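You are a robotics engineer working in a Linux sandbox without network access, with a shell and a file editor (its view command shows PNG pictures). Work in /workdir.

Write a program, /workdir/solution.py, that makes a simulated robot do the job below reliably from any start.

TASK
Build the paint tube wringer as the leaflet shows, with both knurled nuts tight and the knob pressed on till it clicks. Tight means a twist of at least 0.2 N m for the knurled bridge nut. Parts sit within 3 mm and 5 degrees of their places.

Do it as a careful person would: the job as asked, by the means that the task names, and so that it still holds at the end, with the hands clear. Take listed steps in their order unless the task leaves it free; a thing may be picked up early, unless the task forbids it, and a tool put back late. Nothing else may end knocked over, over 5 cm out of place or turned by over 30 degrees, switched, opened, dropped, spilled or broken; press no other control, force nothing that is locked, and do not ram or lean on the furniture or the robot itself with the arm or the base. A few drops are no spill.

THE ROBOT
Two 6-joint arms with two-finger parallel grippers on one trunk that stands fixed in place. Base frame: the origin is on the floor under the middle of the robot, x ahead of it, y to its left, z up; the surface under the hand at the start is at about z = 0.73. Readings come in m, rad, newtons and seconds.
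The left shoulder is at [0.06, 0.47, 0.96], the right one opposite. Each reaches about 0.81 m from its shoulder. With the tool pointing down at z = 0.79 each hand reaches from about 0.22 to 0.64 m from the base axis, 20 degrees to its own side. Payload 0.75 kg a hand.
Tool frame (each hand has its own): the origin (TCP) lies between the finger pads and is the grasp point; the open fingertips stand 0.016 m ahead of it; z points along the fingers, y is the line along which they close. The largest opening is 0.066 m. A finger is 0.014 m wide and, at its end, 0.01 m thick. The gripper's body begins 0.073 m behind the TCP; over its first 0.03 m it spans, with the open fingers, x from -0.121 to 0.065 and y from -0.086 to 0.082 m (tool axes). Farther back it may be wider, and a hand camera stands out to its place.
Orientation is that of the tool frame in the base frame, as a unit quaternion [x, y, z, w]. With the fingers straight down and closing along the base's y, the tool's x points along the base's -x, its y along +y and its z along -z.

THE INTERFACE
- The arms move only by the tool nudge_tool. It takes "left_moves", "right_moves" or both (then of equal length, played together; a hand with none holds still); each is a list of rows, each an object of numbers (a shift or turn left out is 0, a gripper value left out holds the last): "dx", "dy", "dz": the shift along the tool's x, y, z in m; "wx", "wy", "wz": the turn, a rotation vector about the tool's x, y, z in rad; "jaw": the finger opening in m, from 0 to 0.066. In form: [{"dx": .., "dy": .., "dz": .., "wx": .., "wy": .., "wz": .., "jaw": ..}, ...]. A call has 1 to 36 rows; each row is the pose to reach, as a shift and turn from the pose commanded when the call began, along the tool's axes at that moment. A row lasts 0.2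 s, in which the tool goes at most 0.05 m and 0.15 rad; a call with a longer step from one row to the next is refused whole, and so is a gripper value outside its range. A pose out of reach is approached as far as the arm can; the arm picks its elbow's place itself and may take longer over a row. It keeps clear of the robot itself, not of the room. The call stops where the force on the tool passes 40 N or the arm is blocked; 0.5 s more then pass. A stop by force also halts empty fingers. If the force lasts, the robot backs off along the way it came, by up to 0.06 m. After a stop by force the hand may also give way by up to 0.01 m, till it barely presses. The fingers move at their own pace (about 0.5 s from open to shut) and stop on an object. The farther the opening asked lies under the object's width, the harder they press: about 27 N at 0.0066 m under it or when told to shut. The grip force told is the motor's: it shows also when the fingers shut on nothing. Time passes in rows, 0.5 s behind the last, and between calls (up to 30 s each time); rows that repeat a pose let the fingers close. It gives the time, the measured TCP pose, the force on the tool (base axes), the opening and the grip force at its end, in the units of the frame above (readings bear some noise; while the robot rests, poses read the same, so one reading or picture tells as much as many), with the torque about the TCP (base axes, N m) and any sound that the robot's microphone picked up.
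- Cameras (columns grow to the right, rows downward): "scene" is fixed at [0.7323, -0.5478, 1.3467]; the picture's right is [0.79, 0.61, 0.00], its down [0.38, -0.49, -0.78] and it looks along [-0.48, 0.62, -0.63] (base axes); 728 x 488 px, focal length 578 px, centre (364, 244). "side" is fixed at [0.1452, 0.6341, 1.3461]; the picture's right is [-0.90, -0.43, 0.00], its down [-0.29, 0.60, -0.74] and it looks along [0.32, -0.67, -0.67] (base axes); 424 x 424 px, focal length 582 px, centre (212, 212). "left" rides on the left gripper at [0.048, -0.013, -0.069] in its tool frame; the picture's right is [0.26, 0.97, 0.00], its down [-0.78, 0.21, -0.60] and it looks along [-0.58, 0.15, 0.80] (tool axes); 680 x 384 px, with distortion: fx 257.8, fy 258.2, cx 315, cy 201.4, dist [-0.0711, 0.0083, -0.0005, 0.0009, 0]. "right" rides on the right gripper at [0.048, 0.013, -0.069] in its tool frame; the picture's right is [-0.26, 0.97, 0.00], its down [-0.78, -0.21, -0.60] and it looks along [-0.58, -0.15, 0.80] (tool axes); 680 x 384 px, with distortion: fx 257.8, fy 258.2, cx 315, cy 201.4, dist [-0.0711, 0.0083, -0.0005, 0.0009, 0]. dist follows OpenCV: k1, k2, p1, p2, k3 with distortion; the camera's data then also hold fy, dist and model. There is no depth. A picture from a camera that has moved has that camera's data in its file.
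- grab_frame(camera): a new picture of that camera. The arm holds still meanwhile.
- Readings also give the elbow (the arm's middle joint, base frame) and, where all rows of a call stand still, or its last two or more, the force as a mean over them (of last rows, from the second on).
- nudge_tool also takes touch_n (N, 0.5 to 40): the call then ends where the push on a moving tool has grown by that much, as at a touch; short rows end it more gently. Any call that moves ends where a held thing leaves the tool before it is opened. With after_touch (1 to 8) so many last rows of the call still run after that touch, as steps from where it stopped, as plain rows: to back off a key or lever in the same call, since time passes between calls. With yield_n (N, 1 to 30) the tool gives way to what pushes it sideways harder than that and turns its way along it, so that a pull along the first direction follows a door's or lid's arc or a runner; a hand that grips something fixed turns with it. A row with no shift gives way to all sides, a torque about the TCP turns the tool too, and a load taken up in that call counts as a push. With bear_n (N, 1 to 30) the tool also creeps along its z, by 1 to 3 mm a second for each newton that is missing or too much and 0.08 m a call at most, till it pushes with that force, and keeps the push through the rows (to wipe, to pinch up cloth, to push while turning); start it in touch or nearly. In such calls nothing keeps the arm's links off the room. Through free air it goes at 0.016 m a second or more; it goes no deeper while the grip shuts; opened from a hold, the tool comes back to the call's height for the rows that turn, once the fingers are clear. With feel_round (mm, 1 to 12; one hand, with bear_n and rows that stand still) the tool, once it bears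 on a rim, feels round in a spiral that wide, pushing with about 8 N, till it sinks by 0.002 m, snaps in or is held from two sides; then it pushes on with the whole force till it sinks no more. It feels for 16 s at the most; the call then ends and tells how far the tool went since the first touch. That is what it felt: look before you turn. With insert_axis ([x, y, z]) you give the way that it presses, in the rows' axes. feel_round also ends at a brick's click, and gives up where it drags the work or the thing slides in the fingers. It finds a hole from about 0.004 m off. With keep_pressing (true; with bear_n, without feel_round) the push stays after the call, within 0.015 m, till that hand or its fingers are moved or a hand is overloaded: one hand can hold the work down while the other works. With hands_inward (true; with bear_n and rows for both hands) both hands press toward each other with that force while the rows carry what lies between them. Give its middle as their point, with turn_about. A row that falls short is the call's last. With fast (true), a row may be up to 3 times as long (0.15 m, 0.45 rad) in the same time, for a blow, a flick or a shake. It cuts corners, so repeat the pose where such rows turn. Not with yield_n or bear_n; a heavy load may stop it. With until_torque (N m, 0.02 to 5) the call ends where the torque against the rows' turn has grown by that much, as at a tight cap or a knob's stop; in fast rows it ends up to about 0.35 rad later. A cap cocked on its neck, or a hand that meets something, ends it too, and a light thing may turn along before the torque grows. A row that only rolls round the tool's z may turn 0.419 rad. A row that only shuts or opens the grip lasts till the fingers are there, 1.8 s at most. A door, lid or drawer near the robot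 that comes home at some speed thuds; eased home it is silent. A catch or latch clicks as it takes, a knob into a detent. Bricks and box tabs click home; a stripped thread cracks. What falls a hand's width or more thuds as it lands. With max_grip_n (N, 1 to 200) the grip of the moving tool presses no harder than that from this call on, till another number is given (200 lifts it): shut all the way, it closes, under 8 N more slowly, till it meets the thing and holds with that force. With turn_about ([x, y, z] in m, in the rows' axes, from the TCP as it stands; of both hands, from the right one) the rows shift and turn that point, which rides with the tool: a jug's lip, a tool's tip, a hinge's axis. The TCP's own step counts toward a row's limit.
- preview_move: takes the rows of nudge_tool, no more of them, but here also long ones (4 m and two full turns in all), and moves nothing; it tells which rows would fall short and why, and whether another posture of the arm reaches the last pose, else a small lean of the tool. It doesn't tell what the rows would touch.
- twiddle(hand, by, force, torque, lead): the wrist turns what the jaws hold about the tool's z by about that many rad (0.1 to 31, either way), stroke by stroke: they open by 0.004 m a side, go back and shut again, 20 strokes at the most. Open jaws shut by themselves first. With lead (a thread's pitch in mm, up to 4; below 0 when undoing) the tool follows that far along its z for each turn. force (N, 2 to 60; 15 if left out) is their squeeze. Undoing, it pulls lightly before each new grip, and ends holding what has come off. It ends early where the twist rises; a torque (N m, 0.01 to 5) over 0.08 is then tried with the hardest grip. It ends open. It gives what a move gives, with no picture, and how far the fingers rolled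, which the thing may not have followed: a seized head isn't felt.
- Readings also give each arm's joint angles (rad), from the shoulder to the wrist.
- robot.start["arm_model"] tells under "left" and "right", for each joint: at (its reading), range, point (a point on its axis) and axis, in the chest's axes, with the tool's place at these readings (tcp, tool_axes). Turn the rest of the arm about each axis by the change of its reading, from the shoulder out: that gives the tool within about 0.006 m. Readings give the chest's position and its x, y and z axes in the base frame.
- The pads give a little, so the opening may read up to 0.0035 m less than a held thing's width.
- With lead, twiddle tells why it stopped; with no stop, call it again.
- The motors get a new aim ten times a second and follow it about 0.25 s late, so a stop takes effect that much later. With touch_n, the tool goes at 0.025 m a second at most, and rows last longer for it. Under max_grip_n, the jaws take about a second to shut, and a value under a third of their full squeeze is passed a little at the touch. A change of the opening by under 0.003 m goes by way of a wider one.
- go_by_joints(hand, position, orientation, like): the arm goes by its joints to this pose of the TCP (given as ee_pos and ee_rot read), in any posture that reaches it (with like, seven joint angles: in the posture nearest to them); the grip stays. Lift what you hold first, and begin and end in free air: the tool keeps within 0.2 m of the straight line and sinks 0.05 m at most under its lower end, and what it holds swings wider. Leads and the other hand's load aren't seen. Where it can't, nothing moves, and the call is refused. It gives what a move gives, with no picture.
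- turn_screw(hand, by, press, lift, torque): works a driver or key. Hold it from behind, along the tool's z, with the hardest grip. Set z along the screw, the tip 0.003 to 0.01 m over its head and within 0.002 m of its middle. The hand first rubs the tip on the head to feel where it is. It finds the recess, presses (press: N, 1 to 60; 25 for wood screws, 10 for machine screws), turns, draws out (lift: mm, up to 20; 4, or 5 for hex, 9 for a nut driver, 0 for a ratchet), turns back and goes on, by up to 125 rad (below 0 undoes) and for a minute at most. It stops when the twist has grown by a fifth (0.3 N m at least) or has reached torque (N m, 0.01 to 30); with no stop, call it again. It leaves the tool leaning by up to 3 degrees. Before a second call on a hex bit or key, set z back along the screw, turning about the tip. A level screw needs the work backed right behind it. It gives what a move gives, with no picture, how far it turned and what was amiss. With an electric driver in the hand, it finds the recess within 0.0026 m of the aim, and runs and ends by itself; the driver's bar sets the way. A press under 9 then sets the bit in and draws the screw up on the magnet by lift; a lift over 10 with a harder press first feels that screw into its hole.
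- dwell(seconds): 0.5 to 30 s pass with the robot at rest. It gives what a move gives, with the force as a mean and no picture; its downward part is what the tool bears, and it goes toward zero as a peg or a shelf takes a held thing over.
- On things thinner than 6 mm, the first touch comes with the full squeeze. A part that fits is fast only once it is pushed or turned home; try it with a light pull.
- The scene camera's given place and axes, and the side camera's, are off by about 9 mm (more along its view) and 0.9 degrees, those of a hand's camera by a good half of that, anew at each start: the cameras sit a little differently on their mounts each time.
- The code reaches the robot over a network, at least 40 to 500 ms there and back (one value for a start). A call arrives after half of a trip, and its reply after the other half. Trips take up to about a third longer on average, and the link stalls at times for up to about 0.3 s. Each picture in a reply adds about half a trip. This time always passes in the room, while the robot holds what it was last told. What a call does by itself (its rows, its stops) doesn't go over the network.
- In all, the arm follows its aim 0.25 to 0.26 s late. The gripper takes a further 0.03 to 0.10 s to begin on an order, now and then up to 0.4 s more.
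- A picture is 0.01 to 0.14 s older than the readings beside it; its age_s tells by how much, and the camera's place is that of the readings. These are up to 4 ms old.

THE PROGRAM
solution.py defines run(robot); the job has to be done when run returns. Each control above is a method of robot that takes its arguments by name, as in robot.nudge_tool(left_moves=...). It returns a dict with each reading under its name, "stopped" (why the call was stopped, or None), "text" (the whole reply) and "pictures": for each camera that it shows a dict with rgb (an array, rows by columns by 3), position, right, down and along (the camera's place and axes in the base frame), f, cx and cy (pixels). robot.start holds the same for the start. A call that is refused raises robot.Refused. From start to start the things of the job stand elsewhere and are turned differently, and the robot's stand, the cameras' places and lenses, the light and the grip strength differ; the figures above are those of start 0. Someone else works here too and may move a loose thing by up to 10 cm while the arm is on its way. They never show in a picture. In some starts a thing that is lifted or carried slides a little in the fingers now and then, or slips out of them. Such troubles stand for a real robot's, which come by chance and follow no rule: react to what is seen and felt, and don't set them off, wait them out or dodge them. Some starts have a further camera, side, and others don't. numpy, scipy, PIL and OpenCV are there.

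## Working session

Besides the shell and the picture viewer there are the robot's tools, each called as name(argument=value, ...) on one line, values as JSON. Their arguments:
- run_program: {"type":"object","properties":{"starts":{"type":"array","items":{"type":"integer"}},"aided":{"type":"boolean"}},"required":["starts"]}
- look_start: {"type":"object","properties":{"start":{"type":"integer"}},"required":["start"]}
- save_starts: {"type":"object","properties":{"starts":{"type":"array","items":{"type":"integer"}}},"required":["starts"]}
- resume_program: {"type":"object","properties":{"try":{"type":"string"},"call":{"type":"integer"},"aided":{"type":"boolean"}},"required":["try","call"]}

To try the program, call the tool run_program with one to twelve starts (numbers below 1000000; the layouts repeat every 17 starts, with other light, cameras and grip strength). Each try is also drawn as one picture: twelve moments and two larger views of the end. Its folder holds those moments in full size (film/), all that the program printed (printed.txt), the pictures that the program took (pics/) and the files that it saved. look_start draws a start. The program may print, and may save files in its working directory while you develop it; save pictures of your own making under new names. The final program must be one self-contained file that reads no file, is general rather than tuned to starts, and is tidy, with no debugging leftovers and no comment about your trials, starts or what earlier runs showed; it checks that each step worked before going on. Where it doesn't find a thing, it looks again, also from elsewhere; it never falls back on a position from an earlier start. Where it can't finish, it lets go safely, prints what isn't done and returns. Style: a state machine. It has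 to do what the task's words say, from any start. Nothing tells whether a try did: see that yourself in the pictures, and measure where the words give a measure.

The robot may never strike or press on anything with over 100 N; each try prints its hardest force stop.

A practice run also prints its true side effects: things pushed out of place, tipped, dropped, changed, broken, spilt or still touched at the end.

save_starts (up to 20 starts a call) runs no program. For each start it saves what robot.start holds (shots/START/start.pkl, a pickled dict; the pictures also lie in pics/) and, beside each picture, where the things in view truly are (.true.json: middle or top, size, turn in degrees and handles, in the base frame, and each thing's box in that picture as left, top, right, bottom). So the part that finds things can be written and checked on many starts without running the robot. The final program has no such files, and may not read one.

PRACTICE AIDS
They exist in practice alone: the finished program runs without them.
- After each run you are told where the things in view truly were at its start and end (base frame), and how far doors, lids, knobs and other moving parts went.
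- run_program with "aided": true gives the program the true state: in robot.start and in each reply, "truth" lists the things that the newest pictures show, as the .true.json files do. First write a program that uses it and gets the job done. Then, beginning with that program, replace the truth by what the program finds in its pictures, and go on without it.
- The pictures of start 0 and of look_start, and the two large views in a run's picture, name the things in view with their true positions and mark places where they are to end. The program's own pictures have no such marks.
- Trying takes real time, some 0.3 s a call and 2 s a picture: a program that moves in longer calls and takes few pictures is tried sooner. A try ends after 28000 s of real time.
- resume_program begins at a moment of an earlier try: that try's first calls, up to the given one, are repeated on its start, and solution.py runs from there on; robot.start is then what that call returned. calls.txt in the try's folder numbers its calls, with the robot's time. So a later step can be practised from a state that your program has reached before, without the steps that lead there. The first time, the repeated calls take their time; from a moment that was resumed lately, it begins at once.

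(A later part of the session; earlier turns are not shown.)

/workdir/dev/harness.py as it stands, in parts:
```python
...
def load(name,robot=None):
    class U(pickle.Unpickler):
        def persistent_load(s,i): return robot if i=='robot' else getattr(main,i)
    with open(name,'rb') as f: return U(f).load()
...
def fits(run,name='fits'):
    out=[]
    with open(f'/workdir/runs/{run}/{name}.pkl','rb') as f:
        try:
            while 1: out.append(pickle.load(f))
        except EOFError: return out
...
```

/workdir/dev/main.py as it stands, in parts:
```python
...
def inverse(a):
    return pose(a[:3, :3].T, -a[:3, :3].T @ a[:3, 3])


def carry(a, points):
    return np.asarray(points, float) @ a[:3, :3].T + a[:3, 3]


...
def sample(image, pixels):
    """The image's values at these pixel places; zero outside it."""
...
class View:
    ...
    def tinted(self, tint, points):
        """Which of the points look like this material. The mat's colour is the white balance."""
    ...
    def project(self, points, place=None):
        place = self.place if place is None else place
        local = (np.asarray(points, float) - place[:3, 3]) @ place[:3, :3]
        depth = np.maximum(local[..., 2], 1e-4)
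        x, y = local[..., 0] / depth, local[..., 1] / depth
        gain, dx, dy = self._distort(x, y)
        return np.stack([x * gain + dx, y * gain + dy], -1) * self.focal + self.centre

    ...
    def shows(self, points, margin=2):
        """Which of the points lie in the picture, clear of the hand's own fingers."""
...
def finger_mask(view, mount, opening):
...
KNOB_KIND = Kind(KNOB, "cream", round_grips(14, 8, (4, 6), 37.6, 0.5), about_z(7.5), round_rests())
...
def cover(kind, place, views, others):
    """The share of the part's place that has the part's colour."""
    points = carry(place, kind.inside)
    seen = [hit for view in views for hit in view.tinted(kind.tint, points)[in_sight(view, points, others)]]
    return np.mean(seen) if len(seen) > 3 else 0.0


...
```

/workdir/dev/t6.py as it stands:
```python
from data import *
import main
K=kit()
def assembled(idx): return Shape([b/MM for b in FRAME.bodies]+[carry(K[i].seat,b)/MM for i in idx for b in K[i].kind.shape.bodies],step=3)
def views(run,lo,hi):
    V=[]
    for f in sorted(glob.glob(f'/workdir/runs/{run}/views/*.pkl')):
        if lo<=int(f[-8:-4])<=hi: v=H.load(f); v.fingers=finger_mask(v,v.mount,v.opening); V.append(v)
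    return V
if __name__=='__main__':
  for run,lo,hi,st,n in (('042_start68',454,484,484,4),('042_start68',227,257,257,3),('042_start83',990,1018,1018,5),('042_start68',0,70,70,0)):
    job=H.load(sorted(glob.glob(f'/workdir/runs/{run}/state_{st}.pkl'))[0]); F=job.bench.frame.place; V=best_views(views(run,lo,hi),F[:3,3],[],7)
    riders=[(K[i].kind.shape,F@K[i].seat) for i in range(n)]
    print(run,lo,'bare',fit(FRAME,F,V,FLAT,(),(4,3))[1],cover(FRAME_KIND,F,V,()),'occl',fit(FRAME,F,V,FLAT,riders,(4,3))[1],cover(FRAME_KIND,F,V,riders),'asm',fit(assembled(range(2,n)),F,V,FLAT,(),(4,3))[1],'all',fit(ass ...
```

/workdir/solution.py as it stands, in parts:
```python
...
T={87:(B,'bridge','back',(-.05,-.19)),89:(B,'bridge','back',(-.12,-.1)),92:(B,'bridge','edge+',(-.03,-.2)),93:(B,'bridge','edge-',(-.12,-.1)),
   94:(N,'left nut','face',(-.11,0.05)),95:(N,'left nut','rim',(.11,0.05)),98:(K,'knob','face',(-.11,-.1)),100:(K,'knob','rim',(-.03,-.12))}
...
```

run_program(starts=[87,89,92,93,94,95,98,100])

```text
start 87: the program ran to its end; ended at 496 s after 195 calls; force stops 0; side effects: none; picture: runs/045_start87/film.png
truly, at the start (base frame, m): steel drive roller middle [0.43, 0.243, 0.753], turned 0.0 degrees; brass roller middle [0.53, 0.255, 0.753], turned 0.0 degrees; black bridge middle [0.395, -0.186, 0.738], turned -7.0 degrees; knurled bridge nut middle [0.596, 0.234, 0.745], turned -30.0 degrees; knurled bridge nut middle [0.346, -0.103, 0.745], turned 99.0 degrees; cream knob middle [0.637, -0.026, 0.749], turned 9.0 degrees; wringer frame middle [0.493, 0.08, 0.784], turned -90.0 degrees; wringer work mat middle [0.49, 0.08, 0.743], turned -90.0 degrees
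truly, at the end (base frame, m): steel drive roller middle [0.43, 0.243, 0.753], turned 0.0 degrees; brass roller middle [0.53, 0.255, 0.753], turned 0.0 degrees; black bridge middle [0.517, 0.08, 0.812], turned -90.0 degrees; knurled bridge nut middle [0.596, 0.234, 0.745], turned -30.0 degrees; knurled bridge nut middle [0.346, -0.103, 0.745], turned 100.0 degrees; cream knob middle [0.637, -0.026, 0.749], turned 9.0 degrees
The wringer is built.
87 bridge back calls 195 troubles 0

start 89: the program ran to its end; ended at 545 s after 220 calls; force stops 0; side effects: none; picture: runs/045_start89/film.png
truly, at the start (base frame, m): steel drive roller middle [0.329, 0.243, 0.753], turned 0.0 degrees; brass roller middle [0.429, 0.255, 0.753], turned 0.0 degrees; black bridge middle [0.485, -0.026, 0.745], turned -20.0 degrees; knurled bridge nut middle [0.378, -0.126, 0.745], turned 38.0 degrees; knurled bridge nut middle [0.244, -0.077, 0.745], turned 97.0 degrees; cream knob middle [0.292, 0.021, 0.749], turned 163.0 degrees; wringer frame middle [0.392, 0.08, 0.784], turned -90.0 degrees; wringer work mat middle [0.39, 0.08, 0.743], turned -90.0 degrees; wringer leaflet middle [0.693, 0.116, 0.863], turned -88.0 degrees
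truly, at the end (base frame, m): steel drive roller middle [0.329, 0.243, 0.753], turned 0.0 degrees; brass roller middle [0.429, 0.255, 0.753], turned 0.0 degrees; black bridge middle [0.417, 0.081, 0.812], turned -90.0 degrees; knurled bridge nut middle [0.378, -0.126, 0.745], turned 38.0 degrees; knurled bridge nut middle [0.244, -0.077, 0.745], turned 97.0 degrees; cream knob middle [0.251, 0.088, 0.749], turned 164.0 degrees; wringer frame middle [0.392, 0.08, 0.784], turned -90.0 degrees
The wringer is built.
89 bridge back calls 220 troubles 0

start 92: the program ran to its end; ended at 448 s after 174 calls; force stops 0; side effects: none; picture: runs/045_start92/film.png
truly, at the start (base frame, m): steel drive roller middle [0.379, 0.093, 0.753], turned 0.0 degrees; brass roller middle [0.479, 0.105, 0.753], turned 0.0 degrees; black bridge middle [0.461, -0.232, 0.747], turned -80.0 degrees; knurled bridge nut middle [0.475, -0.336, 0.741], turned -36.0 degrees; knurled bridge nut middle [0.587, -0.089, 0.745], turned -122.0 degrees; cream knob middle [0.31, -0.27, 0.749], turned 89.0 degrees; wringer frame middle [0.443, -0.07, 0.784], turned -90.0 degrees; wringer work mat middle [0.44, -0.07, 0.743], turned -90.0 degrees
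truly, at the end (base frame, m): steel drive roller middle [0.379, 0.093, 0.753], turned 0.0 degrees; brass roller middle [0.479, 0.105, 0.753], turned 0.0 degrees; black bridge middle [0.467, -0.069, 0.812], turned -90.0 degrees; knurled bridge nut middle [0.475, -0.336, 0.741], turned -36.0 degrees; knurled bridge nut middle [0.587, -0.089, 0.745], turned -122.0 degrees; cream knob middle [0.31, -0.27, 0.749], turned 89.0 degrees
SETUP FAILED 95
The wringer is built.
92 bridge edge+ calls 174 troubles 0

start 93: the program ran to its end; ended at 539 s after 211 calls; force stops 0; side effects: none; picture: runs/045_start93/film.png
truly, at the start (base frame, m): steel drive roller middle [0.279, 0.293, 0.753], turned 0.0 degrees; brass roller middle [0.379, 0.305, 0.753], turned 0.0 degrees; black bridge middle [0.434, -0.037, 0.748], turned -172.0 degrees; knurled bridge nut middle [0.447, 0.026, 0.745], turned -90.0 degrees; knurled bridge nut middle [0.339, 0.033, 0.745], turned -81.0 degrees; cream knob middle [0.412, -0.101, 0.749], turned -175.0 degrees; wringer frame middle [0.342, 0.13, 0.784], turned -90.0 degrees; wringer work mat middle [0.34, 0.13, 0.743], turned -90.0 degrees; wringer leaflet middle [0.658, 0.078, 0.863], turned -100.0 degrees
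truly, at the end (base frame, m): steel drive roller middle [0.279, 0.293, 0.753], turned 0.0 degrees; brass roller middle [0.379, 0.305, 0.753], turned 0.0 degrees; black bridge middle [0.367, 0.13, 0.812], turned -90.0 degrees; knurled bridge nut middle [0.447, 0.026, 0.745], turned -90.0 degrees; knurled bridge nut middle [0.339, 0.033, 0.745], turned -81.0 degrees; cream knob middle [0.412, -0.101, 0.749], turned -175.0 degrees; wringer frame middle [0.342, 0.13, 0.784], turned -90.0 degrees; wringer work mat middle [0.34, 0.13, 0.743], turned -90.0 degrees
The wringer is built.
93 bridge edge- calls 211 troubles 0

start 94: the program ran to its end; ended at 566 s after 242 calls; force stops 0; side effects: none; picture: runs/045_start94/film.png
truly, at the start (base frame, m): steel drive roller middle [0.43, 0.343, 0.753], turned 0.0 degrees; brass roller middle [0.53, 0.355, 0.753], turned 0.0 degrees; black bridge middle [0.575, -0.037, 0.745], turned -164.0 degrees; knurled bridge nut middle [0.643, 0.254, 0.745], turned 104.0 degrees; knurled bridge nut middle [0.455, -0.068, 0.745], turned 31.0 degrees; cream knob middle [0.371, -0.073, 0.749], turned -129.0 degrees; wringer frame middle [0.493, 0.18, 0.784], turned -90.0 degrees; wringer work mat middle [0.49, 0.18, 0.743], turned -90.0 degrees
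truly, at the end (base frame, m): steel drive roller middle [0.43, 0.343, 0.753], turned 0.0 degrees; brass roller middle [0.53, 0.355, 0.753], turned 0.0 degrees; black bridge middle [0.517, 0.18, 0.812], turned -89.0 degrees; knurled bridge nut middle [0.527, 0.22, 0.834], turned -152.0 degrees; knurled bridge nut middle [0.373, 0.113, 0.745], turned -110.0 degrees; cream knob middle [0.371, -0.073, 0.749], turned -129.0 degrees; wringer frame middle [0.492, 0.18, 0.784], turned -90.0 degrees; wringer work mat middle [0.49, 0.18, 0.743], turned -90.0 degrees
face False
Not done: steel roller, brass roller, left nut, right nut, knob
94 left nut face calls 242 troubles 0

start 95: the program ran to its end; ended at 637 s after 252 calls; force stops 0; side effects: none; picture: runs/045_start95/film.png
truly, at the start (base frame, m): steel drive roller middle [0.429, 0.343, 0.753], turned 0.0 degrees; brass roller middle [0.529, 0.355, 0.753], turned 0.0 degrees; black bridge middle [0.508, 0.064, 0.745], turned -180.0 degrees; knurled bridge nut middle [0.579, 0.142, 0.745], turned -96.0 degrees; knurled bridge nut middle [0.507, -0.114, 0.737], turned 44.0 degrees; cream knob middle [0.424, -0.121, 0.741], turned 114.0 degrees; wringer frame middle [0.492, 0.18, 0.784], turned -90.0 degrees; wringer work mat middle [0.49, 0.18, 0.743], turned -90.0 degrees
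truly, at the end (base frame, m): steel drive roller middle [0.43, 0.343, 0.753], turned 0.0 degrees; brass roller middle [0.53, 0.355, 0.753], turned 0.0 degrees; black bridge middle [0.517, 0.18, 0.812], turned -90.0 degrees; knurled bridge nut middle [0.527, 0.22, 0.834], turned -118.0 degrees; knurled bridge nut middle [0.507, -0.114, 0.737], turned 44.0 degrees; cream knob middle [0.424, -0.121, 0.741], turned 114.0 degrees; wringer frame middle [0.493, 0.18, 0.784], turned -90.0 degrees; wringer work mat middle [0.49, 0.18, 0.743], turned -90.0 degrees
Not done: steel roller, brass roller, left nut, right nut, knob
95 left nut rim calls 252 troubles 0

start 98: the program ran to its end; ended at 841 s after 285 calls; force stops 0; side effects: none; picture: runs/045_start98/film.png
truly, at the start (base frame, m): steel drive roller middle [0.33, 0.243, 0.753], turned 0.0 degrees; brass roller middle [0.43, 0.255, 0.753], turned 0.0 degrees; black bridge middle [0.486, -0.179, 0.743], turned 178.0 degrees; knurled bridge nut middle [0.375, -0.178, 0.745], turned -135.0 degrees; knurled bridge nut middle [0.53, 0.004, 0.745], turned 105.0 degrees; cream knob middle [0.323, -0.112, 0.749], turned -116.0 degrees; wringer frame middle [0.393, 0.08, 0.784], turned -90.0 degrees; wringer work mat middle [0.39, 0.08, 0.743], turned -90.0 degrees; wringer leaflet middle [0.709, 0.126, 0.863], turned -80.0 degrees
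truly, at the end (base frame, m): steel drive roller middle [0.41, 0.069, 0.776], turned 0.0 degrees; brass roller middle [0.43, 0.255, 0.753], turned 0.0 degrees; black bridge middle [0.486, -0.179, 0.743], turned 178.0 degrees; knurled bridge nut middle [0.375, -0.178, 0.745], turned -135.0 degrees; knurled bridge nut middle [0.53, 0.004, 0.745], turned 105.0 degrees; cream knob middle [0.409, 0.015, 0.776], turned 0.0 degrees; wringer frame middle [0.392, 0.08, 0.784], turned -90.0 degrees
face True
The wringer is built.
98 knob face calls 285 troubles 0

start 100: the program ran to its end; ended at 665 s after 293 calls; force stops 0; side effects: none; picture: runs/045_start100/film.png
truly, at the start (base frame, m): steel drive roller middle [0.38, 0.143, 0.753], turned 0.0 degrees; brass roller middle [0.48, 0.155, 0.753], turned 0.0 degrees; black bridge middle [0.496, -0.248, 0.747], turned 14.0 degrees; knurled bridge nut middle [0.54, -0.098, 0.745], turned 62.0 degrees; knurled bridge nut middle [0.438, -0.129, 0.745], turned -52.0 degrees; cream knob middle [0.305, -0.291, 0.744], turned -115.0 degrees; wringer frame middle [0.443, -0.02, 0.784], turned -90.0 degrees; wringer work mat middle [0.44, -0.02, 0.743], turned -90.0 degrees; wringer leaflet middle [0.746, -0.029, 0.863], turned -86.0 degrees
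truly, at the end (base frame, m): steel drive roller middle [0.46, -0.031, 0.776], turned 1.0 degrees; brass roller middle [0.479, 0.155, 0.753], turned 0.0 degrees; black bridge middle [0.496, -0.248, 0.747], turned 14.0 degrees; knurled bridge nut middle [0.54, -0.098, 0.745], turned 62.0 degrees; knurled bridge nut middle [0.438, -0.129, 0.745], turned -52.0 degrees; cream knob middle [0.461, -0.085, 0.776], turned -179.0 degrees
The wringer is built.
100 knob rim calls 293 troubles 0
```

```bash
cd /workdir; for s in 87 89 92 93 94 95 98 100; do echo "--- $s"; grep -E "== state|TROUBLE| plan |relay| lay |laid|found |heard|Error|load " runs/045_start$s/log.txt | awk '$1>75' | grep -vE "found (steel|brass|frame)" | cut -c1-120 | head -34; done | cut -c1-110 > /tmp/o.txt; sed -n 1,135p /tmp/o.txt
```

```text
--- 87
76 found bridge <-94.9,-265.4,-0.3 y83 t0> 0.754
76 found left nut <105.8,154.0,-0.0 y-0 t0> 0.778
76 found right nut <-143.8,-182.8,-0.0 y0 t0> 0.72
76 found knob <147.3,-106.0,0.0 y0 t0> 0.599
76 == state 76 looked t=190.3
76 relay 5.87
87 load bridge [-0.2 -0.3 -0.4|0.4 0.2 0.3] 0.697 0.697 0.0457
87 relay 3.43
87 lay bridge <-66.9,-190.6,52.7 y-135 t78>
90 load bridge [0.0 -0.1 0.1|0.0 0.1 0.1] 0.799 0.8 0.0457
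93 laid [0.4 0.7 0.5|0.2 -0.2 -0.1] [-2.4 -2.8 -0.1]
96 == state 96 upset t=267.8
96 == state 96 recover
134 found bridge <-102.6,-143.3,12.4 y-110 t9> 0.601
134 found left nut <106.0,154.1,-0.0 y0 t0> 0.74
134 found right nut <-143.8,-182.8,-0.0 y-0 t0> 0.704
134 found knob <147.3,-106.1,0.0 y0 t0> 0.603
134 == state 134 lower_in
134 relay 8.63
134 plan inf left <-149.2,-125.0,23.1 y168 t39> None
144 load bridge [0.1 0.1 0.1|0.0 -0.0 0.3] 0.677 0.679 0.0452
144 relay 3.36
144 lay bridge <-39.4,-112.5,50.9 y90 t78>
147 load bridge [0.1 0.0 -0.0|-0.0 0.1 0.0] 0.752 0.753 0.0452
150 laid [0.7 0.1 1.0|0.0 -0.2 0.1] [-2.2 1.9 0.6]
159 found bridge <-87.6,-106.4,6.6 y89 t16> 0.652
159 plan 0.725 left <-90.6,-103.9,22.1 y-179 t16> <25.0,3.3,89.6 y87 t18>
172 load bridge [-0.2 0.2 -0.1|-0.1 -0.1 0.2] 0.773 0.773 0.046
176 load bridge [-0.1 0.1 0.0|0.1 0.2 -0.1] 0.813 0.812 0.046
190 load bridge [0.1 -0.1 -0.0|0.0 0.1 0.1] 0.787 0.787 0.046
194 == state 194 finish
--- 89
76 found bridge <94.6,-105.7,6.6 y70 t16> 0.675
76 found left nut <-12.0,-205.8,-0.0 y0 t0> 0.753
76 found right nut <-145.8,-156.8,-0.0 y0 t0> 0.748
76 found knob <-98.1,-58.6,0.0 y-0 t0> 0.636
76 == state 76 looked t=180.0
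76 relay inf
76 relay 13.6
92 load bridge [0.4 0.6 -0.3|-0.0 0.7 1.3] 0.653 0.661 0.0461
92 relay inf
92 lay bridge None
92 relay 7.78
92 lay bridge <-106.3,37.5,9.6 y-0 t16>
95 load bridge [0.0 0.1 -0.0|0.6 -0.2 0.3] 0.587 0.594 0.0459
98 laid [0.4 0.2 0.6|0.0 0.0 -0.1] [-1.8 1.3 1.3]
101 relay inf
101 relay 5.36
104 relay 5.88
113 load bridge [-0.2 0.2 0.2|0.1 -0.4 0.0] 0.654 0.653 0.0459
113 relay 5.29
113 lay bridge <-70.0,-113.8,6.6 y90 t16>
116 load bridge [-0.1 0.1 0.1|0.2 0.0 -0.0] 0.689 0.69 0.0459
119 laid [0.6 0.1 -0.2|0.2 -0.1 -0.1] [-2.8 4 0.3]
122 relay inf
122 relay 13.3
132 load bridge [0.2 0.2 -0.8|0.4 0.5 -0.2] 0.659 0.654 0.0463
132 relay inf
132 lay bridge None
132 relay 12.4
132 lay bridge <104.1,74.1,9.6 y46 t16>
135 load bridge [0.1 -0.1 -0.2|0.6 0.1 -0.0] 0.649 0.651 0.0463
138 laid [-1.4 1.3 -1.7|0.0 0.4 -0.2] [-2.1 0.6 0.3]
141 == state 141 upset t=375.1
141 == state 141 recover
180 found bridge <101.8,76.0,6.6 y46 t16> 0.639
--- 92
76 found bridge <21.1,-161.8,8.4 y10 t4> 0.639
76 found left nut <147.1,-18.9,-0.0 y-0 t0> 0.697
76 found right nut <34.5,-261.4,-1.3 y0 t45> 0.692
76 found knob <-130.2,-200.0,0.0 y-0 t0> 0.676
76 == state 76 looked t=185.2
76 relay 8.72
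86 load bridge [-0.2 -0.1 -0.1|0.1 0.1 -0.3] 0.66 0.661 0.0454
86 relay 3.3
86 lay bridge <-101.8,-78.2,51.9 y45 t90>
89 load bridge [-0.1 0.1 -0.1|-0.2 0.1 -0.1] 0.919 0.92 0.0454
92 laid [0.6 -1.5 0.4|-0.2 -0.2 -0.0] [0.5 -0.6 -0.3]
95 relay inf
AssertionError
95 == state 95 upset t=258.1
95 == state 95 recover
134 found bridge <-101.1,-79.5,52.2 y44 t90> 0.342
134 found left nut <34.6,-261.5,-1.4 y-0 t45> 0.714
134 found right nut <147.1,-18.9,-0.0 y-0 t0> 0.694
134 found knob <-130.2,-199.9,0.0 y-0 t0> 0.661
134 == state 134 lower_in
134 relay 3.61
134 plan 3.61 right <-111.9,-68.4,60.4 y134 t53> <27.0,-8.1,89.5 y90 t37>
145 load bridge [0.0 0.2 -0.3|-0.3 -0.0 0.1] 0.894 0.897 0.0455
149 load bridge [0.1 0.0 -0.2|-0.0 0.0 0.0] 0.633 0.634 0.0455
169 load bridge [-0.0 -0.0 0.0|-0.1 0.1 0.0] 0.641 0.643 0.0454
173 == state 173 finish
--- 93
85 load bridge [-0.2 -0.5 0.1|0.5 -0.2 0.3] 0.698 0.708 0.0453
85 relay 3.75
85 lay bridge <-108.2,-71.8,51.9 y-135 t90>
88 load bridge [-0.2 -0.0 0.2|0.1 -0.0 0.1] 0.662 0.661 0.0453
91 laid [0.7 0.3 0.4|0.3 -0.3 -0.2] [0.2 -0.2 -0.4]
94 relay 9.72
104 load bridge [0.7 0.3 0.5|0.0 0.4 -0.0] 0.66 0.68 0.0084
104 relay 5.63
104 lay bridge <-66.8,-146.8,23.0 y-176 t90>
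107 load bridge [-0.6 -0.1 0.3|-0.1 -0.3 -0.3] 0.485 0.486 0.0084
110 laid [-0.2 0.0 0.7|0.1 0.0 0.1] [-2.8 -2.3 1.8]
113 == state 113 upset t=296.1
113 == state 113 recover
149 found bridge <-66.7,-147.3,23.0 y131 t90> 0.443
149 found left nut <107.1,-103.8,-0.0 y0 t0> 0.693
149 found right nut <-1.1,-96.8,-0.0 y-0 t0> 0.674
149 found knob <72.1,-231.1,0.0 y0 t0> 0.62
149 == state 149 lower_in
149 relay 4.92
149 plan inf right <-69.9,-150.5,43.0 y-45 t0> None
159 load bridge [-0.2 -0.2 1.3|0.5 -0.1 -0.1] 0.348 0.349 0.0086
159 relay 5.12
159 lay bridge <-66.3,-187.5,19.0 y0 t56>
161 load bridge [0.6 0.4 -0.3|-0.2 0.0 -0.1] 0.454 0.506 0.0085
164 laid [0.3 0.1 2.2|0.0 -0.1 0.1] [-2.9 -4.5 2.3]
173 found bridge <-39.0,-187.0,6.6 y-0 t16> 0.517
173 plan 0.511 left <-36.5,-185.5,21.6 y91 t10> <25.1,1.7,89.2 y89 t13>
183 load bridge [-0.3 0.3 -0.5|-0.8 0.2 0.0] 0.724 0.728 0.0457
186 load bridge [0.1 0.2 0.4|-1.8 0.2 0.4] 0.816 0.825 0.0455
206 load bridge [0.3 0.0 0.3|-0.9 0.6 0.2] 0.763 0.763 0.0454
210 == state 210 finish
--- 94
82 load left nut [-1.0 0.5 1.7|-0.7 0.3 0.0] 0.697 0.76 0.0265
82 relay 3.52
82 lay left nut <-96.0,-75.0,13.9 y-61 t90>
85 load left nut [0.4 -0.3 0.3|0.4 0.1 0.0] 0.569 0.631 0.0265
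88 laid [-0.5 -1.5 -0.2|0.2 0.1 -0.1] [-0.8 3.2 1]
98 found left nut <-98.9,-73.7,13.1 y-91 t90> 0.625
98 relay inf
98 == state 98 upset t=273.6
```

```bash
cd /workdir; for s in 94 95 98 100; do echo "--- $s"; grep -E "== state|TROUBLE| plan | lay |laid|found |heard|Error|load " runs/045_start$s/log.txt | awk '$1>76' | grep -vE "found (steel|brass|frame|bridge)|load (bridge|steel)" | cut -c1-100 | grep -vE "found (right nut)" | head -28; done
```

```text
--- 94
82 load left nut [-1.0 0.5 1.7|-0.7 0.3 0.0] 0.697 0.76 0.0265
82 lay left nut <-96.0,-75.0,13.9 y-61 t90>
85 load left nut [0.4 -0.3 0.3|0.4 0.1 0.0] 0.569 0.631 0.0265
88 laid [-0.5 -1.5 -0.2|0.2 0.1 -0.1] [-0.8 3.2 1]
98 found left nut <-98.9,-73.7,13.1 y-91 t90> 0.625
98 == state 98 upset t=273.6
98 == state 98 recover
134 found left nut <153.0,74.2,-0.0 y-0 t0> 0.646
134 found knob <-119.2,-252.8,0.0 y-0 t0> 0.574
134 == state 134 lower_in
134 plan inf right <39.2,-232.9,22.2 y-168 t31> None
143 lay bridge None
143 lay bridge <-106.3,-75.0,9.6 y-0 t16>
148 laid [3.6 3.0 5.9|0.9 -0.9 0.0] [-0.3 -1.3 4.9]
151 plan 0.688 left <-100.2,-75.1,22.1 y88 t16> <24.9,-2.7,89.6 y93 t18>
161 plan 3.58 left <-93.3,-89.9,22.5 y74 t11> <24.3,-16.2,89.0 y92 t16>
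202 == state 202 start_nut
202 plan 1.56 left <149.0,75.2,19.4 y165 t20> <36.9,35.9,102.4 y-91 t20>
211 load left nut [-0.1 0.2 0.1|-0.1 0.2 -0.1] 0.675 0.704 0.0264
214 load left nut [-0.1 -0.1 -0.0|0.3 0.0 -0.0] 0.684 0.681 0.0264
232 load left nut [0.1 0.0 0.2|-0.0 -0.0 -0.0] 0.693 0.713 0.0264
233 == state 233 give_up
--- 95
82 load left nut [0.6 0.4 -1.6|-0.6 0.1 -0.0] 0.578 0.643 0.0259
82 lay left nut <-105.0,-75.0,0.0 y-45 t0>
85 load left nut [0.5 0.1 -0.6|-0.1 0.2 -0.0] 0.685 0.671 0.0259
88 laid [0.5 0.4 -0.2|0.1 0.1 0.2] [-3 2.7 1.4]
101 load left nut [-0.1 0.1 -0.1|-0.1 -0.0 -0.1] 0.658 0.66 0.0257
101 lay left nut <105.0,66.0,13.9 y-165 t90>
104 load left nut [0.1 0.0 -0.1|0.1 0.2 -0.1] 0.699 0.699 0.0257
107 laid [1.6 -1.3 1.6|-0.4 -0.3 0.1] [-2.6 -0.6 1.2]
117 found left nut <105.4,64.4,13.5 y-180 t90> 0.742
117 == state 117 upset t=310.3
117 == state 117 recover
154 found left nut <17.3,-293.9,-8.0 y0 t0> 0.691
154 found knob <-65.9,-301.5,-8.0 y0 t0> 0.419
154 == state 154 lower_in
154 plan 1.62 left <13.2,-118.9,22.3 y-2 t23> <24.9,-4.4,89.8 y94 t24>
191 == state 191 start_nut
191 plan 9.93 left <104.7,80.3,23.0 y-93 t40> None
201 load left nut [0.3 -0.1 -0.5|0.2 -0.1 -0.1] 0.64 0.577 0.0258
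201 lay left nut <-105.0,-0.0,0.0 y15 t0>
205 load left nut [-0.0 0.1 -0.0|-0.2 -0.1 0.0] 0.694 0.705 0.026
208 laid [1.0 -0.8 0.4|-0.1 -0.1 0.0] [-1.6 2.4 0.7]
211 plan -0.0581 left <-104.0,-2.8,19.0 y90 t10> <35.8,41.4,102.0 y-44 t10>
221 load left nut [0.5 0.2 -0.9|-0.4 0.2 -0.0] 0.693 0.697 0.0263
225 load left nut [0.1 0.1 0.2|0.1 0.0 0.0] 0.703 0.709 0.026
242 load left nut [-0.2 0.0 0.3|-0.1 -0.1 0.0] 0.729 0.728 0.026
243 == state 243 give_up
--- 98
87 load knob [-1.0 0.2 1.0|-0.3 -0.1 0.1] 0.519 0.521 0.0367
87 lay knob <-105.0,-97.0,18.8 y-0 t90>
90 load knob [-0.2 0.2 0.0|-0.3 -0.2 0.0] 0.386 0.393 0.0367
93 laid [-0.8 0.1 0.7|0.1 -0.2 0.0] [-1.5 -2.4 1.5]
103 found knob <-101.6,-99.7,19.4 y-2 t90> 0.608
114 load knob [-0.4 0.5 -0.2|-0.5 -0.4 0.3] 0.491 0.527 0.0366
114 lay knob <-105.0,-75.0,23.0 y-97 t0>
117 load knob [-0.2 0.2 0.7|-0.1 -0.1 0.1] 0.514 0.529 0.0366
120 laid [0.1 -0.8 -0.4|-0.1 -0.0 0.1] [-0.5 2.2 1.4]
123 == state 123 upset t=389.4
123 == state 123 recover
162 found left nut <-15.0,-257.9,-0.0 y0 t0> 0.727
162 found knob <-104.3,-75.3,23.0 y180 t0> 0.547
162 == state 162 lower_in
162 plan 0.084 left <-60.2,174.9,22.0 y90 t0> <20.0,0.3,45.5 y90 t0>
207 == state 207 press_on
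207 plan inf right <-103.2,-84.2,19.8 y98 t40> None
219 found knob <-50.5,-157.8,23.0 y180 t0> 0.354
219 plan inf right <-47.1,-166.2,19.8 y112 t40> None
228 load knob [-1.5 -0.0 1.3|-0.1 -0.1 -0.0] 0.486 0.485 0.0379
228 lay knob <-70.0,-209.5,18.8 y-0 t90>
231 load knob [-0.1 -0.0 -0.0|-0.2 -0.1 -0.1] 0.54 0.549 0.0379
234 laid [-0.2 0.7 0.6|0.3 0.0 -0.0] [-1.6 -4.2 1.6]
244 found knob <-72.1,-191.6,0.0 y0 t0> 0.658
244 plan 1.25 right <-72.9,-185.2,23.1 y-82 t35> <19.1,-79.2,44.3 y-79 t55>
253 load knob [-0.9 0.0 0.5|-0.1 -0.2 -0.0] 0.494 0.501 0.0371
256 load knob [-0.1 0.0 0.0|-0.0 -0.1 -0.0] 0.385 0.386 0.0371
259 load knob [-0.2 0.1 -0.0|-0.2 -0.1 -0.0] 0.499 0.499 0.0371
--- 100
86 load knob [-0.1 0.1 -0.8|0.0 -0.1 -0.1] 0.223 0.226 0.0363
86 lay knob <-35.0,-134.5,18.8 y107 t90>
89 load knob [-0.0 -0.0 0.1|0.1 0.3 -0.0] 0.508 0.511 0.0363
92 laid [0.0 -0.4 -0.6|-0.1 0.1 0.1] [-2.5 -0.4 3.1]
102 found knob <-35.3,-121.4,0.0 y0 t0> 0.528
102 == state 102 upset t=274.5
102 == state 102 recover
141 found left nut <99.9,-77.8,-0.0 y-0 t0> 0.719
141 found knob <-35.4,-121.5,0.0 y0 t0> 0.62
141 == state 141 lower_in
141 plan 2.88 left <-60.4,164.3,22.0 y90 t10> <17.4,-10.5,45.2 y87 t22>
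193 == state 193 press_on
193 plan 1.48 right <-42.5,-119.6,22.8 y-15 t40> <19.9,-78.8,45.3 y-90 t50>
204 found knob <-35.3,-121.5,0.0 y-0 t0> 0.537
204 plan 1.48 right <-42.4,-119.6,22.8 y-15 t40> <19.9,-78.8,45.3 y-90 t50>
214 found knob <-35.3,-121.5,0.0 y-0 t0> 0.546
214 plan 1.48 right <-42.4,-119.6,22.8 y-15 t40> <19.9,-78.8,45.3 y-90 t50>
224 found knob <-35.3,-121.5,0.0 y0 t0> 0.536
224 plan 1.48 right <-42.4,-119.6,22.8 y-15 t40> <19.9,-78.8,45.3 y-90 t50>
234 found knob <-35.3,-121.5,0.0 y-0 t0> 0.531
234 plan 1.48 right <-42.4,-119.6,22.8 y-15 t40> <19.9,-78.8,45.3 y-90 t50>
244 found knob <-35.3,-121.5,0.0 y0 t0> 0.546
244 plan 1.48 right <-42.4,-119.6,22.8 y-15 t40> <19.9,-78.8,45.3 y-90 t50>
256 load knob [-0.8 -0.1 0.3|0.1 -0.2 -0.1] 0.493 0.497 0.0382
259 load knob [-0.1 -0.1 -0.0|0.3 -0.1 -0.1] 0.432 0.443 0.0382
262 load knob [-0.2 -0.1 -0.2|0.2 -0.2 -0.0] 0.519 0.524 0.0382
285 load knob [0.0 -0.0 -0.0|0.2 -0.1 -0.0] 0.548 0.558 0.0382
287 !! heard: snap
```

```bash
cd /workdir; awk '$1>=98 && $1<=161' runs/045_start94/log.txt | grep -E "found|candid|measure|laid" | cut -c1-150 | sed -n 1,40p; awk '$1>=193 && $1<=256' runs/045_start100/log.txt | grep -E "measure|unloc"; cat dev/ov.py | head -20
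```

```text
98   candidates <-98.9,-73.7,13.1 y-91 t90> 0.625
98 found left nut <-98.9,-73.7,13.1 y-91 t90> 0.625
134   candidates <-0.1,0.3,-0.0 y0 t0> 0.653
134 found frame <-0.1,0.3,-0.0 y0 t0> 0.653
134   candidates <-60.4,174.9,14.4 y0 t90> 0.692
134 found steel roller <-60.4,174.9,14.4 y0 t90> 0.692
134   candidates <40.1,175.1,13.9 y1 t90> 0.658
134 found brass roller <40.1,175.1,13.9 y1 t90> 0.658
134   candidates <85.2,-217.0,6.6 y-74 t16> 0.611
134 found bridge <85.2,-217.0,6.6 y-74 t16> 0.611
134   candidates <-98.9,-73.8,13.7 y-91 t90> 0.622
134   candidates <153.0,74.2,-0.0 y-0 t0> 0.646 <-98.9,-73.8,13.7 y-91 t90> 0.622
134 found left nut <153.0,74.2,-0.0 y-0 t0> 0.646
134 found right nut <-98.9,-73.8,13.7 y-91 t90> 0.622
134   candidates <-119.2,-252.8,0.0 y-0 t0> 0.574
134 found knob <-119.2,-252.8,0.0 y-0 t0> 0.574
137 measure bridge [0.7 -0.3 -0.4|-0.1 -0.2 -0.4] 0.643
148 laid [3.6 3.0 5.9|0.9 -0.9 0.0] [-0.3 -1.3 4.9]
155 measure bridge [-1.7 2.3 0.1|-0.1 -0.0 0.8] 0.0828
161   candidates <-90.9,-73.4,6.6 y-15 t16> 0.431
161   candidates <-91.9,-73.1,7.7 y-15 t21> 0.564 <-90.9,-73.4,6.6 y-15 t16> 0.431
161 found bridge <-91.9,-73.1,7.7 y-15 t21> 0.564
198 measure knob [0.3 -0.0 -0.5|-0.1 0.0 0.4] 0.223
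208 measure knob [0.3 -0.0 -0.6|-0.1 -0.1 0.1] 0.241
218 measure knob [0.3 -0.1 -0.5|-0.0 -0.0 0.9] 0.164
228 measure knob [0.3 -0.1 -0.6|-0.1 -0.0 0.7] 0.193
238 measure knob [0.3 -0.1 -0.6|-0.2 -0.0 0.1] 0.167
248 measure knob [0.3 -0.1 -0.5|-0.1 -0.0 0.1] 0.263
from data import *
import main
run=sys.argv[1]; calls=eval(sys.argv[2]); zoom=float(sys.argv[3]) if len(sys.argv)>3 else 1; F=H.fits(run); ims=[]
for c in calls:
    v=H.load(f'/workdir/runs/{run}/views/{c:04d}.pkl'); v.fingers=finger_mask(v,v.mount,v.opening); best={}
    for n,name,g,p,s,place in F:
        if n==c and (name not in best or s>best[name][1]): best[name]=(v.place@inverse(place)@p,s)
    items=[(getattr(main,k),p) for k,(p,s) in best.items()]; items.sort(key=lambda i:i[0] is FRAME)
    if not items: ims.append(np.ascontiguousarray(v.rgb[...,::-1])); continue
    cen=None if zoom>1 else v.place[:3,3]+v.place[:3,:3]@v.rays(np.array([340.,192]))*.1
    im=overlay(v,items,(680,384),zoom=zoom,centre=cen); cv2.putText(im,f'{c} '+' '.join(f'{k[:3]} {s:.2f}' for k,(p,s) in best.items()),(4,14),0,.5,(0,255,255)); ims.append(im)
mont(ims,'/workdir/v/a.png',2)
```

```bash
cd /workdir/dev; python3 ov.py 045_start100 "[198,218,248,256]" 2.2
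```

```text
(no output)
```

View /workdir/v/a.png

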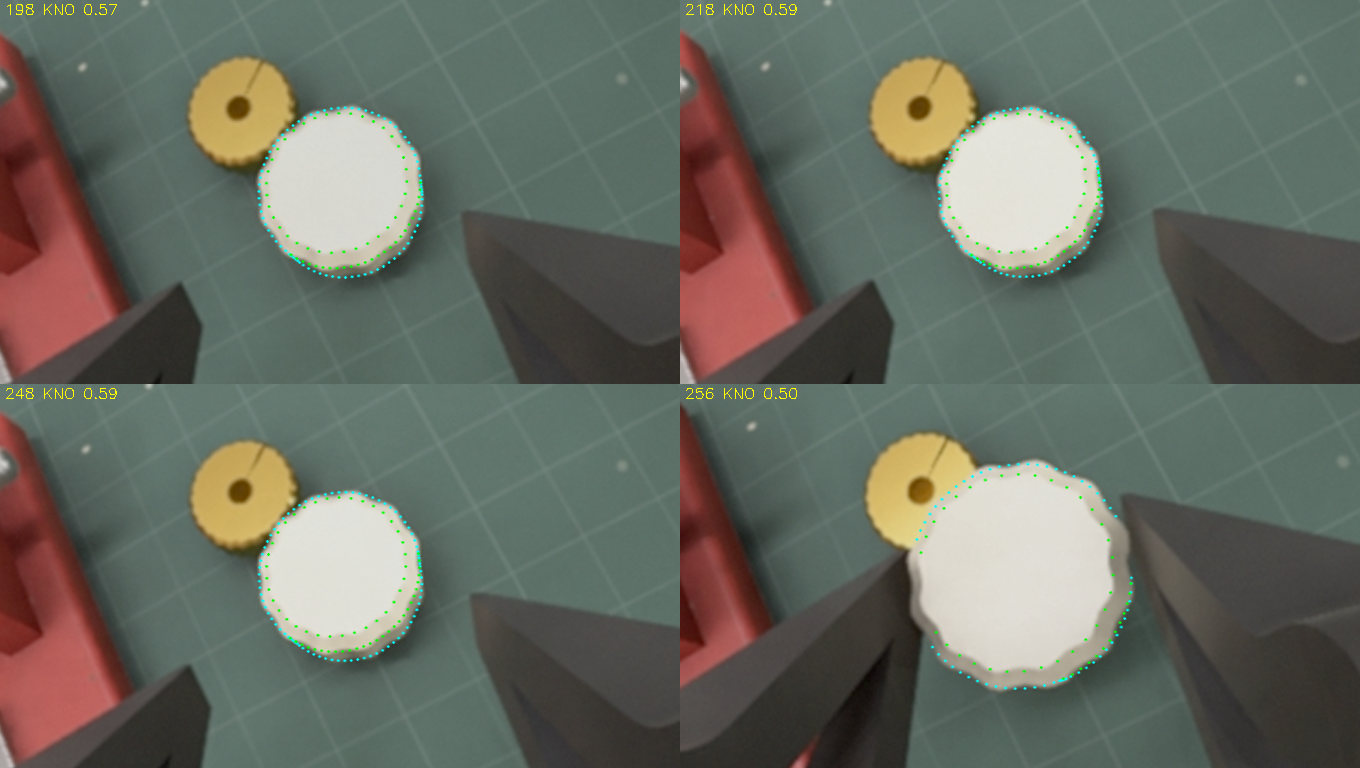

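```bash
cd /workdir/dev; cat > t16.py <<'E'
from t6 import *
import re
def lwy(v,p):
    c=sample(v.soft,v.project(p)); r,g,b=np.log((c+4)/(v.mat_colour+4)).T; return np.median(c,0).round(),np.median(np.c_[(r+g+b)/3,r-g,g-b],0).round(2)
np.set_printoptions(precision=2)
rows=[]
for run in sorted(glob.glob('/workdir/runs/04[2-5]*')):
    run=run.split('/')[-1]; calls=[(int(l.split()[0]),float(l.split()[-1])) for l in open(f'/workdir/runs/{run}/log.txt') if 'measure knob' in l]
    F={f[0]:f for f in H.fits(run) if f[1]=='KNOB'}
    for c,s in calls[:2]:
        v=H.load(f'/workdir/runs/{run}/views/{c:04d}.pkl'); v.fingers=finger_mask(v,v.mount,v.opening); f=F[c]; p=v.place@inverse(f[5])@f[3]
        rows.append((cover(KNOB_KIND,p,[v],()),run,c,round(f[4],2),*lwy(v,carry(p,KNOB_KIND.inside)),v.mat_colour.round()))
for r in sorted(rows,key=lambda r:r[0])[:14]: print('%.2f'%r[0],*r[1:])
print(len(rows))
E
python3 t16.py
```

```text
0.00 042_start68 717 0.5 [225. 231. 235.] [ 1.14  0.2  -0.13] [63. 80. 70.]
0.00 042_start68 727 0.5 [232. 238. 241.] [ 1.17  0.2  -0.13] [63. 80. 70.]
0.00 042_start71 702 0.54 [240. 244. 246.] [ 1.07  0.22 -0.1 ] [71. 91. 82.]
0.00 042_start74 735 0.51 [240. 228. 220.] [ 0.98  0.24 -0.12] [77. 94. 80.]
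0.00 043_start85 655 0.53 [242. 229. 221.] [ 1.18  0.24 -0.12] [63. 76. 65.]
0.00 043_start85 665 0.52 [243. 230. 222.] [ 1.19  0.24 -0.12] [63. 76. 65.]
0.00 043_start92 722 0.15 [51. 66. 60.] [-0.21 -0.02  0.  ] [65. 82. 74.]
0.15 045_start100 198 0.57 [202. 202. 192.] [ 1.12  0.25 -0.06] [54. 71. 63.]
0.30 045_start98 108 0.5 [130. 107.  81.] [0.2  0.36 0.12] [77. 94. 82.]
0.86 044_start98 607 0.61 [238. 231. 213.] [ 1.01  0.26 -0.04] [71. 90. 80.]
0.90 044_start87 728 0.57 [244. 237. 214.] [ 0.99  0.28 -0.  ] [72. 95. 85.]
0.95 043_start86 816 0.62 [164. 138. 107.] [0.51 0.34 0.08] [74. 89. 75.]
0.98 045_start100 80 0.43 [166. 154. 132.] [0.84 0.32 0.04] [54. 71. 63.]
0.99 044_start97 771 0.35 [197. 182. 152.] [0.86 0.31 0.02] [65. 83. 70.]
39
```

```bash
cd /workdir/dev; cat > t17.py <<'E'
from t6 import *
np.set_printoptions(precision=2)
def lwy(v,p):
    c=sample(v.soft,v.project(p)); r,g,b=np.log((c+4)/(v.mat_colour+4)).T; return np.c_[(r+g+b)/3,r-g,g-b]
P=np.array([[x,y*s,-.008] for x in np.arange(-.15,.15,.02) for y in (.29,.31,.33) for s in(-1,1)])
for run in sorted(glob.glob('/workdir/runs/04[3-5]*')):
    run=run.split('/')[-1]; V=views(run,1,75)[::2]; T=np.concatenate([lwy(v,P[v.shows(P)]) for v in V if v.shows(P).any()]); 
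    cr=np.concatenate([v.tinted('cream',P[v.shows(P)]) for v in V if v.shows(P).any()])
    print(run,'light',np.percentile(T[:,0],[10,50,90,99]),'warm',np.median(T[:,1]).round(2),'yel',np.median(T[:,2]).round(2),'cream',cr.mean().round(2))
E
python3 t17.py
```

```text
043_start100 light [0.72 0.89 0.97 1.05] warm 0.31 yel -0.03 cream 0.03
043_start85 light [0.7  0.9  1.   1.03] warm 0.31 yel -0.02 cream 0.01
043_start86 light [0.75 0.84 0.95 0.98] warm 0.3 yel -0.03 cream 0.02
043_start88 light [0.68 0.9  0.97 1.03] warm 0.3 yel -0.03 cream 0.05
043_start92 light [0.71 0.83 0.89 0.94] warm 0.3 yel -0.02 cream 0.0
043_start93 light [0.72 0.91 1.02 1.07] warm 0.3 yel -0.02 cream 0.05
043_start94 light [0.68 0.84 0.9  0.95] warm 0.31 yel -0.02 cream 0.02
043_start95 light [0.66 0.84 0.89 0.92] warm 0.31 yel -0.03 cream 0.03
043_start96 light [0.77 0.85 0.91 0.96] warm 0.31 yel -0.02 cream 0.0
044_start101 light [0.57 0.83 0.91 0.94] warm 0.3 yel -0.03 cream 0.05
044_start105 light [0.69 0.9  1.   1.05] warm 0.3 yel -0.02 cream 0.01
044_start112 light [0.63 0.8  0.87 0.93] warm 0.3 yel -0.03 cream 0.13
044_start87 light [0.56 0.81 0.91 0.98] warm 0.31 yel -0.03 cream 0.0
044_start89 light [0.75 0.89 0.99 1.02] warm 0.31 yel -0.03 cream 0.0
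044_start90 light [0.71 0.84 0.93 0.94] warm 0.29 yel -0.03 cream 0.46
044_start91 light [0.67 0.86 0.93 0.96] warm 0.31 yel -0.02 cream 0.0
044_start97 light [0.76 0.87 0.94 0.99] warm 0.31 yel -0.03 cream 0.01
044_start98 light [0.76 0.88 0.95 1.01] warm 0.3 yel -0.03 cream 0.01
044_start99 light [0.65 0.81 0.92 0.96] warm 0.3 yel -0.03 cream 0.0
045_start100 light [0.77 0.88 0.95 0.99] warm 0.31 yel -0.03 cream 0.01
045_start87 light [0.62 0.81 0.91 0.96] warm 0.31 yel -0.03 cream 0.0
045_start89 light [0.76 0.87 0.94 1.01] warm 0.31 yel -0.03 cream 0.0
045_start92 light [0.74 0.83 0.91 0.94] warm 0.3 yel -0.03 cream 0.0
045_start93 light [0.71 0.9  0.97 1.03] warm 0.3 yel -0.02 cream 0.04
045_start94 light [0.71 0.83 0.89 0.93] warm 0.3 yel -0.03 cream 0.01
045_start95 light [0.63 0.8  0.88 0.93] warm 0.31 yel -0.03 cream 0.05
045_start98 light [0.73 0.87 0.95 1.01] warm 0.3 yel -0.03 cream 0.02
```

```bash
cd /workdir; grep -H " measure " runs/04[2-5]*/log.txt | awk '$NF<0.45' | sed 's/runs\///; s/\/log.txt:/ /' | cut -c1-110; echo; for p in "steel" "brass" "bridge" "nut" "knob" "frame"; do echo "$p found: $(grep -h "found.*$p" runs/04[2-5]*/log.txt | awk '{print $NF}' | sort -n | head -8 | tr '\n' ' ')"; done;  for p in "steel" "brass" "bridge" "nut" "knob"; do echo "$p seated: $(grep -h "seated.*$p" runs/04[2-5]*/log.txt | awk '{print $NF}' | sort -n | head -8 | tr '\n' ' ')"; done; echo "frame: $(grep -h "^[0-9]* frame " runs/04[3-5]*/log.txt | awk '{print $NF}' | sort -n | head -12 | tr '\n' ' ')"
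```

```text
042_start68 717 measure knob [-0.3 0.2 -0.6|0.3 0.2 0.1] 0
042_start68 727 measure knob [-0.0 0.3 -0.5|0.1 -0.2 0.5] 0
042_start68 737 measure knob [0.0 0.3 -0.6|0.3 -0.2 0.1] 0
042_start71 206 measure left nut [0.2 3.0 -0.0|-0.0 -0.0 0.0] 0
042_start71 448 measure left nut [-0.3 -0.2 -0.6|0.0 -0.1 0.0] 0.412
042_start71 702 measure knob [-0.5 -0.0 -0.5|-0.2 0.1 0.6] 0
042_start72 640 measure right nut [0.0 -0.0 -0.5|-0.1 0.1 -0.0] 0.32
042_start72 658 measure right nut [0.0 -0.0 0.0|-0.1 0.1 -0.0] 0.328
042_start72 675 measure right nut [0.0 -0.0 -0.0|-0.1 0.1 -0.0] 0.33
042_start72 694 measure right nut [0.1 -0.0 -0.0|-0.1 0.1 -0.0] 0.325
042_start72 760 measure right nut [0.0 -0.0 -0.7|-0.1 0.1 -0.0] 0.348
042_start72 791 measure right nut [0.0 0.0 -0.3|-0.1 0.1 -0.0] 0.337
042_start74 207 measure left nut [-1.0 -0.4 -0.0|0.0 -0.0 -0.0] 0
042_start74 735 measure knob [-0.1 0.1 -0.6|0.0 -0.0 0.1] 0
042_start76 160 measure bridge [0.1 0.0 0.2|0.6 0.2 -0.0] 0.444
042_start76 226 measure left nut [0.2 -0.1 0.2|-0.1 -0.3 0.2] 0.402
042_start76 290 measure left nut [0.0 -0.1 1.2|0.0 0.0 0.0] 0.436
042_start76 313 measure left nut [-0.1 -0.1 -0.4|0.0 -0.0 0.0] 0.413
042_start76 342 measure left nut [0.1 -0.1 0.3|0.0 0.0 -0.0] 0.408
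042_start83 477 measure left nut [-0.1 0.3 -0.2|-0.1 0.0 0.0] 0.372
043_start85 655 measure knob [-0.5 0.5 -0.8|0.4 0.3 0.4] 0
043_start85 665 measure knob [-0.3 0.3 -0.8|0.3 0.2 0.7] 0
043_start85 675 measure knob [-0.4 0.3 -0.8|0.3 0.3 0.4] 0
043_start88 214 measure left nut [-1.1 5.0 0.0|0.0 0.0 0.0] 0
043_start92 722 measure knob [2.4 2.8 -0.3|-0.2 0.2 -0.1] 0
043_start93 190 measure left nut [0.0 0.0 -0.5|0.1 0.2 -0.0] 0.403
043_start95 626 measure knob [0.1 0.0 -0.2|-0.1 -0.0 0.6] 0.378
043_start96 233 measure left nut [1.7 1.1 0.0|0.0 0.1 -0.1] 0
044_start112 371 measure right nut [0.3 0.8 0.0|-0.0 0.0 0.0] 0
044_start112 604 measure knob [-0.4 -0.2 -0.3|-0.1 -0.2 0.5] 0.353
044_start89 228 measure left nut [-0.1 -0.3 -0.4|0.0 -0.0 0.0] 0.429
044_start89 255 measure left nut [-0.4 -0.3 -0.1|0.1 -0.1 0.0] 0.355
044_start89 298 measure left nut [-0.4 -0.1 0.2|0.0 -0.1 0.0] 0.4
044_start89 432 measure right nut [-0.0 -0.0 -0.1|-0.0 0.0 0.0] 0.335
044_start89 448 measure right nut [0.0 -0.0 0.0|-0.0 0.1 0.0] 0.334
044_start89 469 measure right nut [0.0 0.0 -0.0|-0.1 0.1 0.0] 0.342
044_start89 486 measure right nut [0.0 0.0 -0.0|-0.1 0.0 0.0] 0.35
044_start89 501 measure right nut [0.0 0.1 -0.0|-0.1 0.1 0.0] 0.344
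044_start89 521 measure right nut [0.1 -0.0 0.1|-0.0 0.0 0.0] 0.344
044_start89 551 measure right nut [0.0 0.1 -0.0|-0.1 0.1 -0.0] 0.344
044_start91 205 measure bridge [7.3 2.2 -0.5|0.5 4.1 2.6] 0.212
044_start91 238 measure bridge [7.3 1.0 -0.2|-0.1 3.8 2.4] 0.251
044_start91 270 measure bridge [-2.9 -0.4 -0.1|-0.1 -0.3 -2.4] 0.159
044_start91 303 measure bridge [7.4 2.6 -0.5|0.5 4.1 2.5] 0.204
044_start91 335 measure bridge [-3.9 1.7 0.0|0.2 -0.1 -3.4] 0
044_start91 367 measure bridge [8.2 3.1 -0.0|-0.2 3.1 2.5] 0.211
044_start91 429 measure bridge [-3.3 2.6 -0.0|-0.1 -0.1 -3.4] 0
044_start91 460 measure bridge [-3.8 2.8 -0.2|-0.2 -0.2 -3.4] 0
044_start91 491 measure bridge [-4.1 3.2 0.1|-0.2 -0.1 -3.5] 0
044_start91 585 measure bridge [7.0 1.8 -0.2|0.0 3.7 2.4] 0.238
044_start97 771 measure knob [-0.5 0.1 -0.8|-0.3 0.2 0.1] 0.347
045_start100 80 measure knob [0.3 -0.3 -0.4|0.5 0.1 0.0] 0.425
045_start100 198 measure knob [0.3 -0.0 -0.5|-0.1 0.0 0.4] 0.223
045_start100 208 measure knob [0.3 -0.0 -0.6|-0.1 -0.1 0.1] 0.241
045_start100 218 measure knob [0.3 -0.1 -0.5|-0.0 -0.0 0.9] 0.164
045_start100 228 measure knob [0.3 -0.1 -0.6|-0.1 -0.0 0.7] 0.193
045_start100 238 measure knob [0.3 -0.1 -0.6|-0.2 -0.0 0.1] 0.167
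045_start100 248 measure knob [0.3 -0.1 -0.5|-0.1 -0.0 0.1] 0.263
045_start93 153 measure bridge [0.1 0.2 -0.2|0.1 -0.6 0.1] 0.362
045_start94 155 measure bridge [-1.7 2.3 0.1|-0.1 -0.0 0.8] 0.0828
045_start98 108 measure knob [0.5 -2.2 -1.0|-0.5 -0.0 -0.4] 0.274
045_start98 212 measure knob [-3.8 -0.1 -0.1|0.0 -0.1 -0.4] 0
045_start98 222 measure knob [-1.0 0.9 -1.3|-0.3 -0.1 0.9] 0.442

steel found: 0.588 0.599 0.604 0.605 0.612 0.612 0.625 0.629 
brass found: 0.629 0.632 0.64 0.654 0.658 0.667 0.668 0.672 
bridge found: 0.284 0.295 0.342 0.344 0.443 0.517 0.526 0.543 
nut found: 0.328 0.473 0.523 0.561 0.564 0.575 0.622 0.625 
knob found: 0.354 0.355 0.36 0.386 0.396 0.41 0.413 0.415 
frame found: 0.207 0.273 0.294 0.319 0.34 0.342 0.45 0.455 
steel seated: 0.581 0.625 0.648 0.659 0.663 0.665 0.669 0.671 
brass seated: 0.482 0.507 0.516 0.519 0.52 0.531 0.537 0.54 
bridge seated: 0.575 0.588 0.608 0.617 0.627 0.631 0.633 0.643 
nut seated: 0.514 0.525 0.533 0.591 0.604 0.61 0.624 0.631 
knob seated: 0.513 0.536 0.558 0.558 0.572 0.573 0.575 0.575 
frame: 0.485 0.486 0.489 0.493 0.495 0.495 0.497 0.497 0.498 0.501 0.506 0.507 
```

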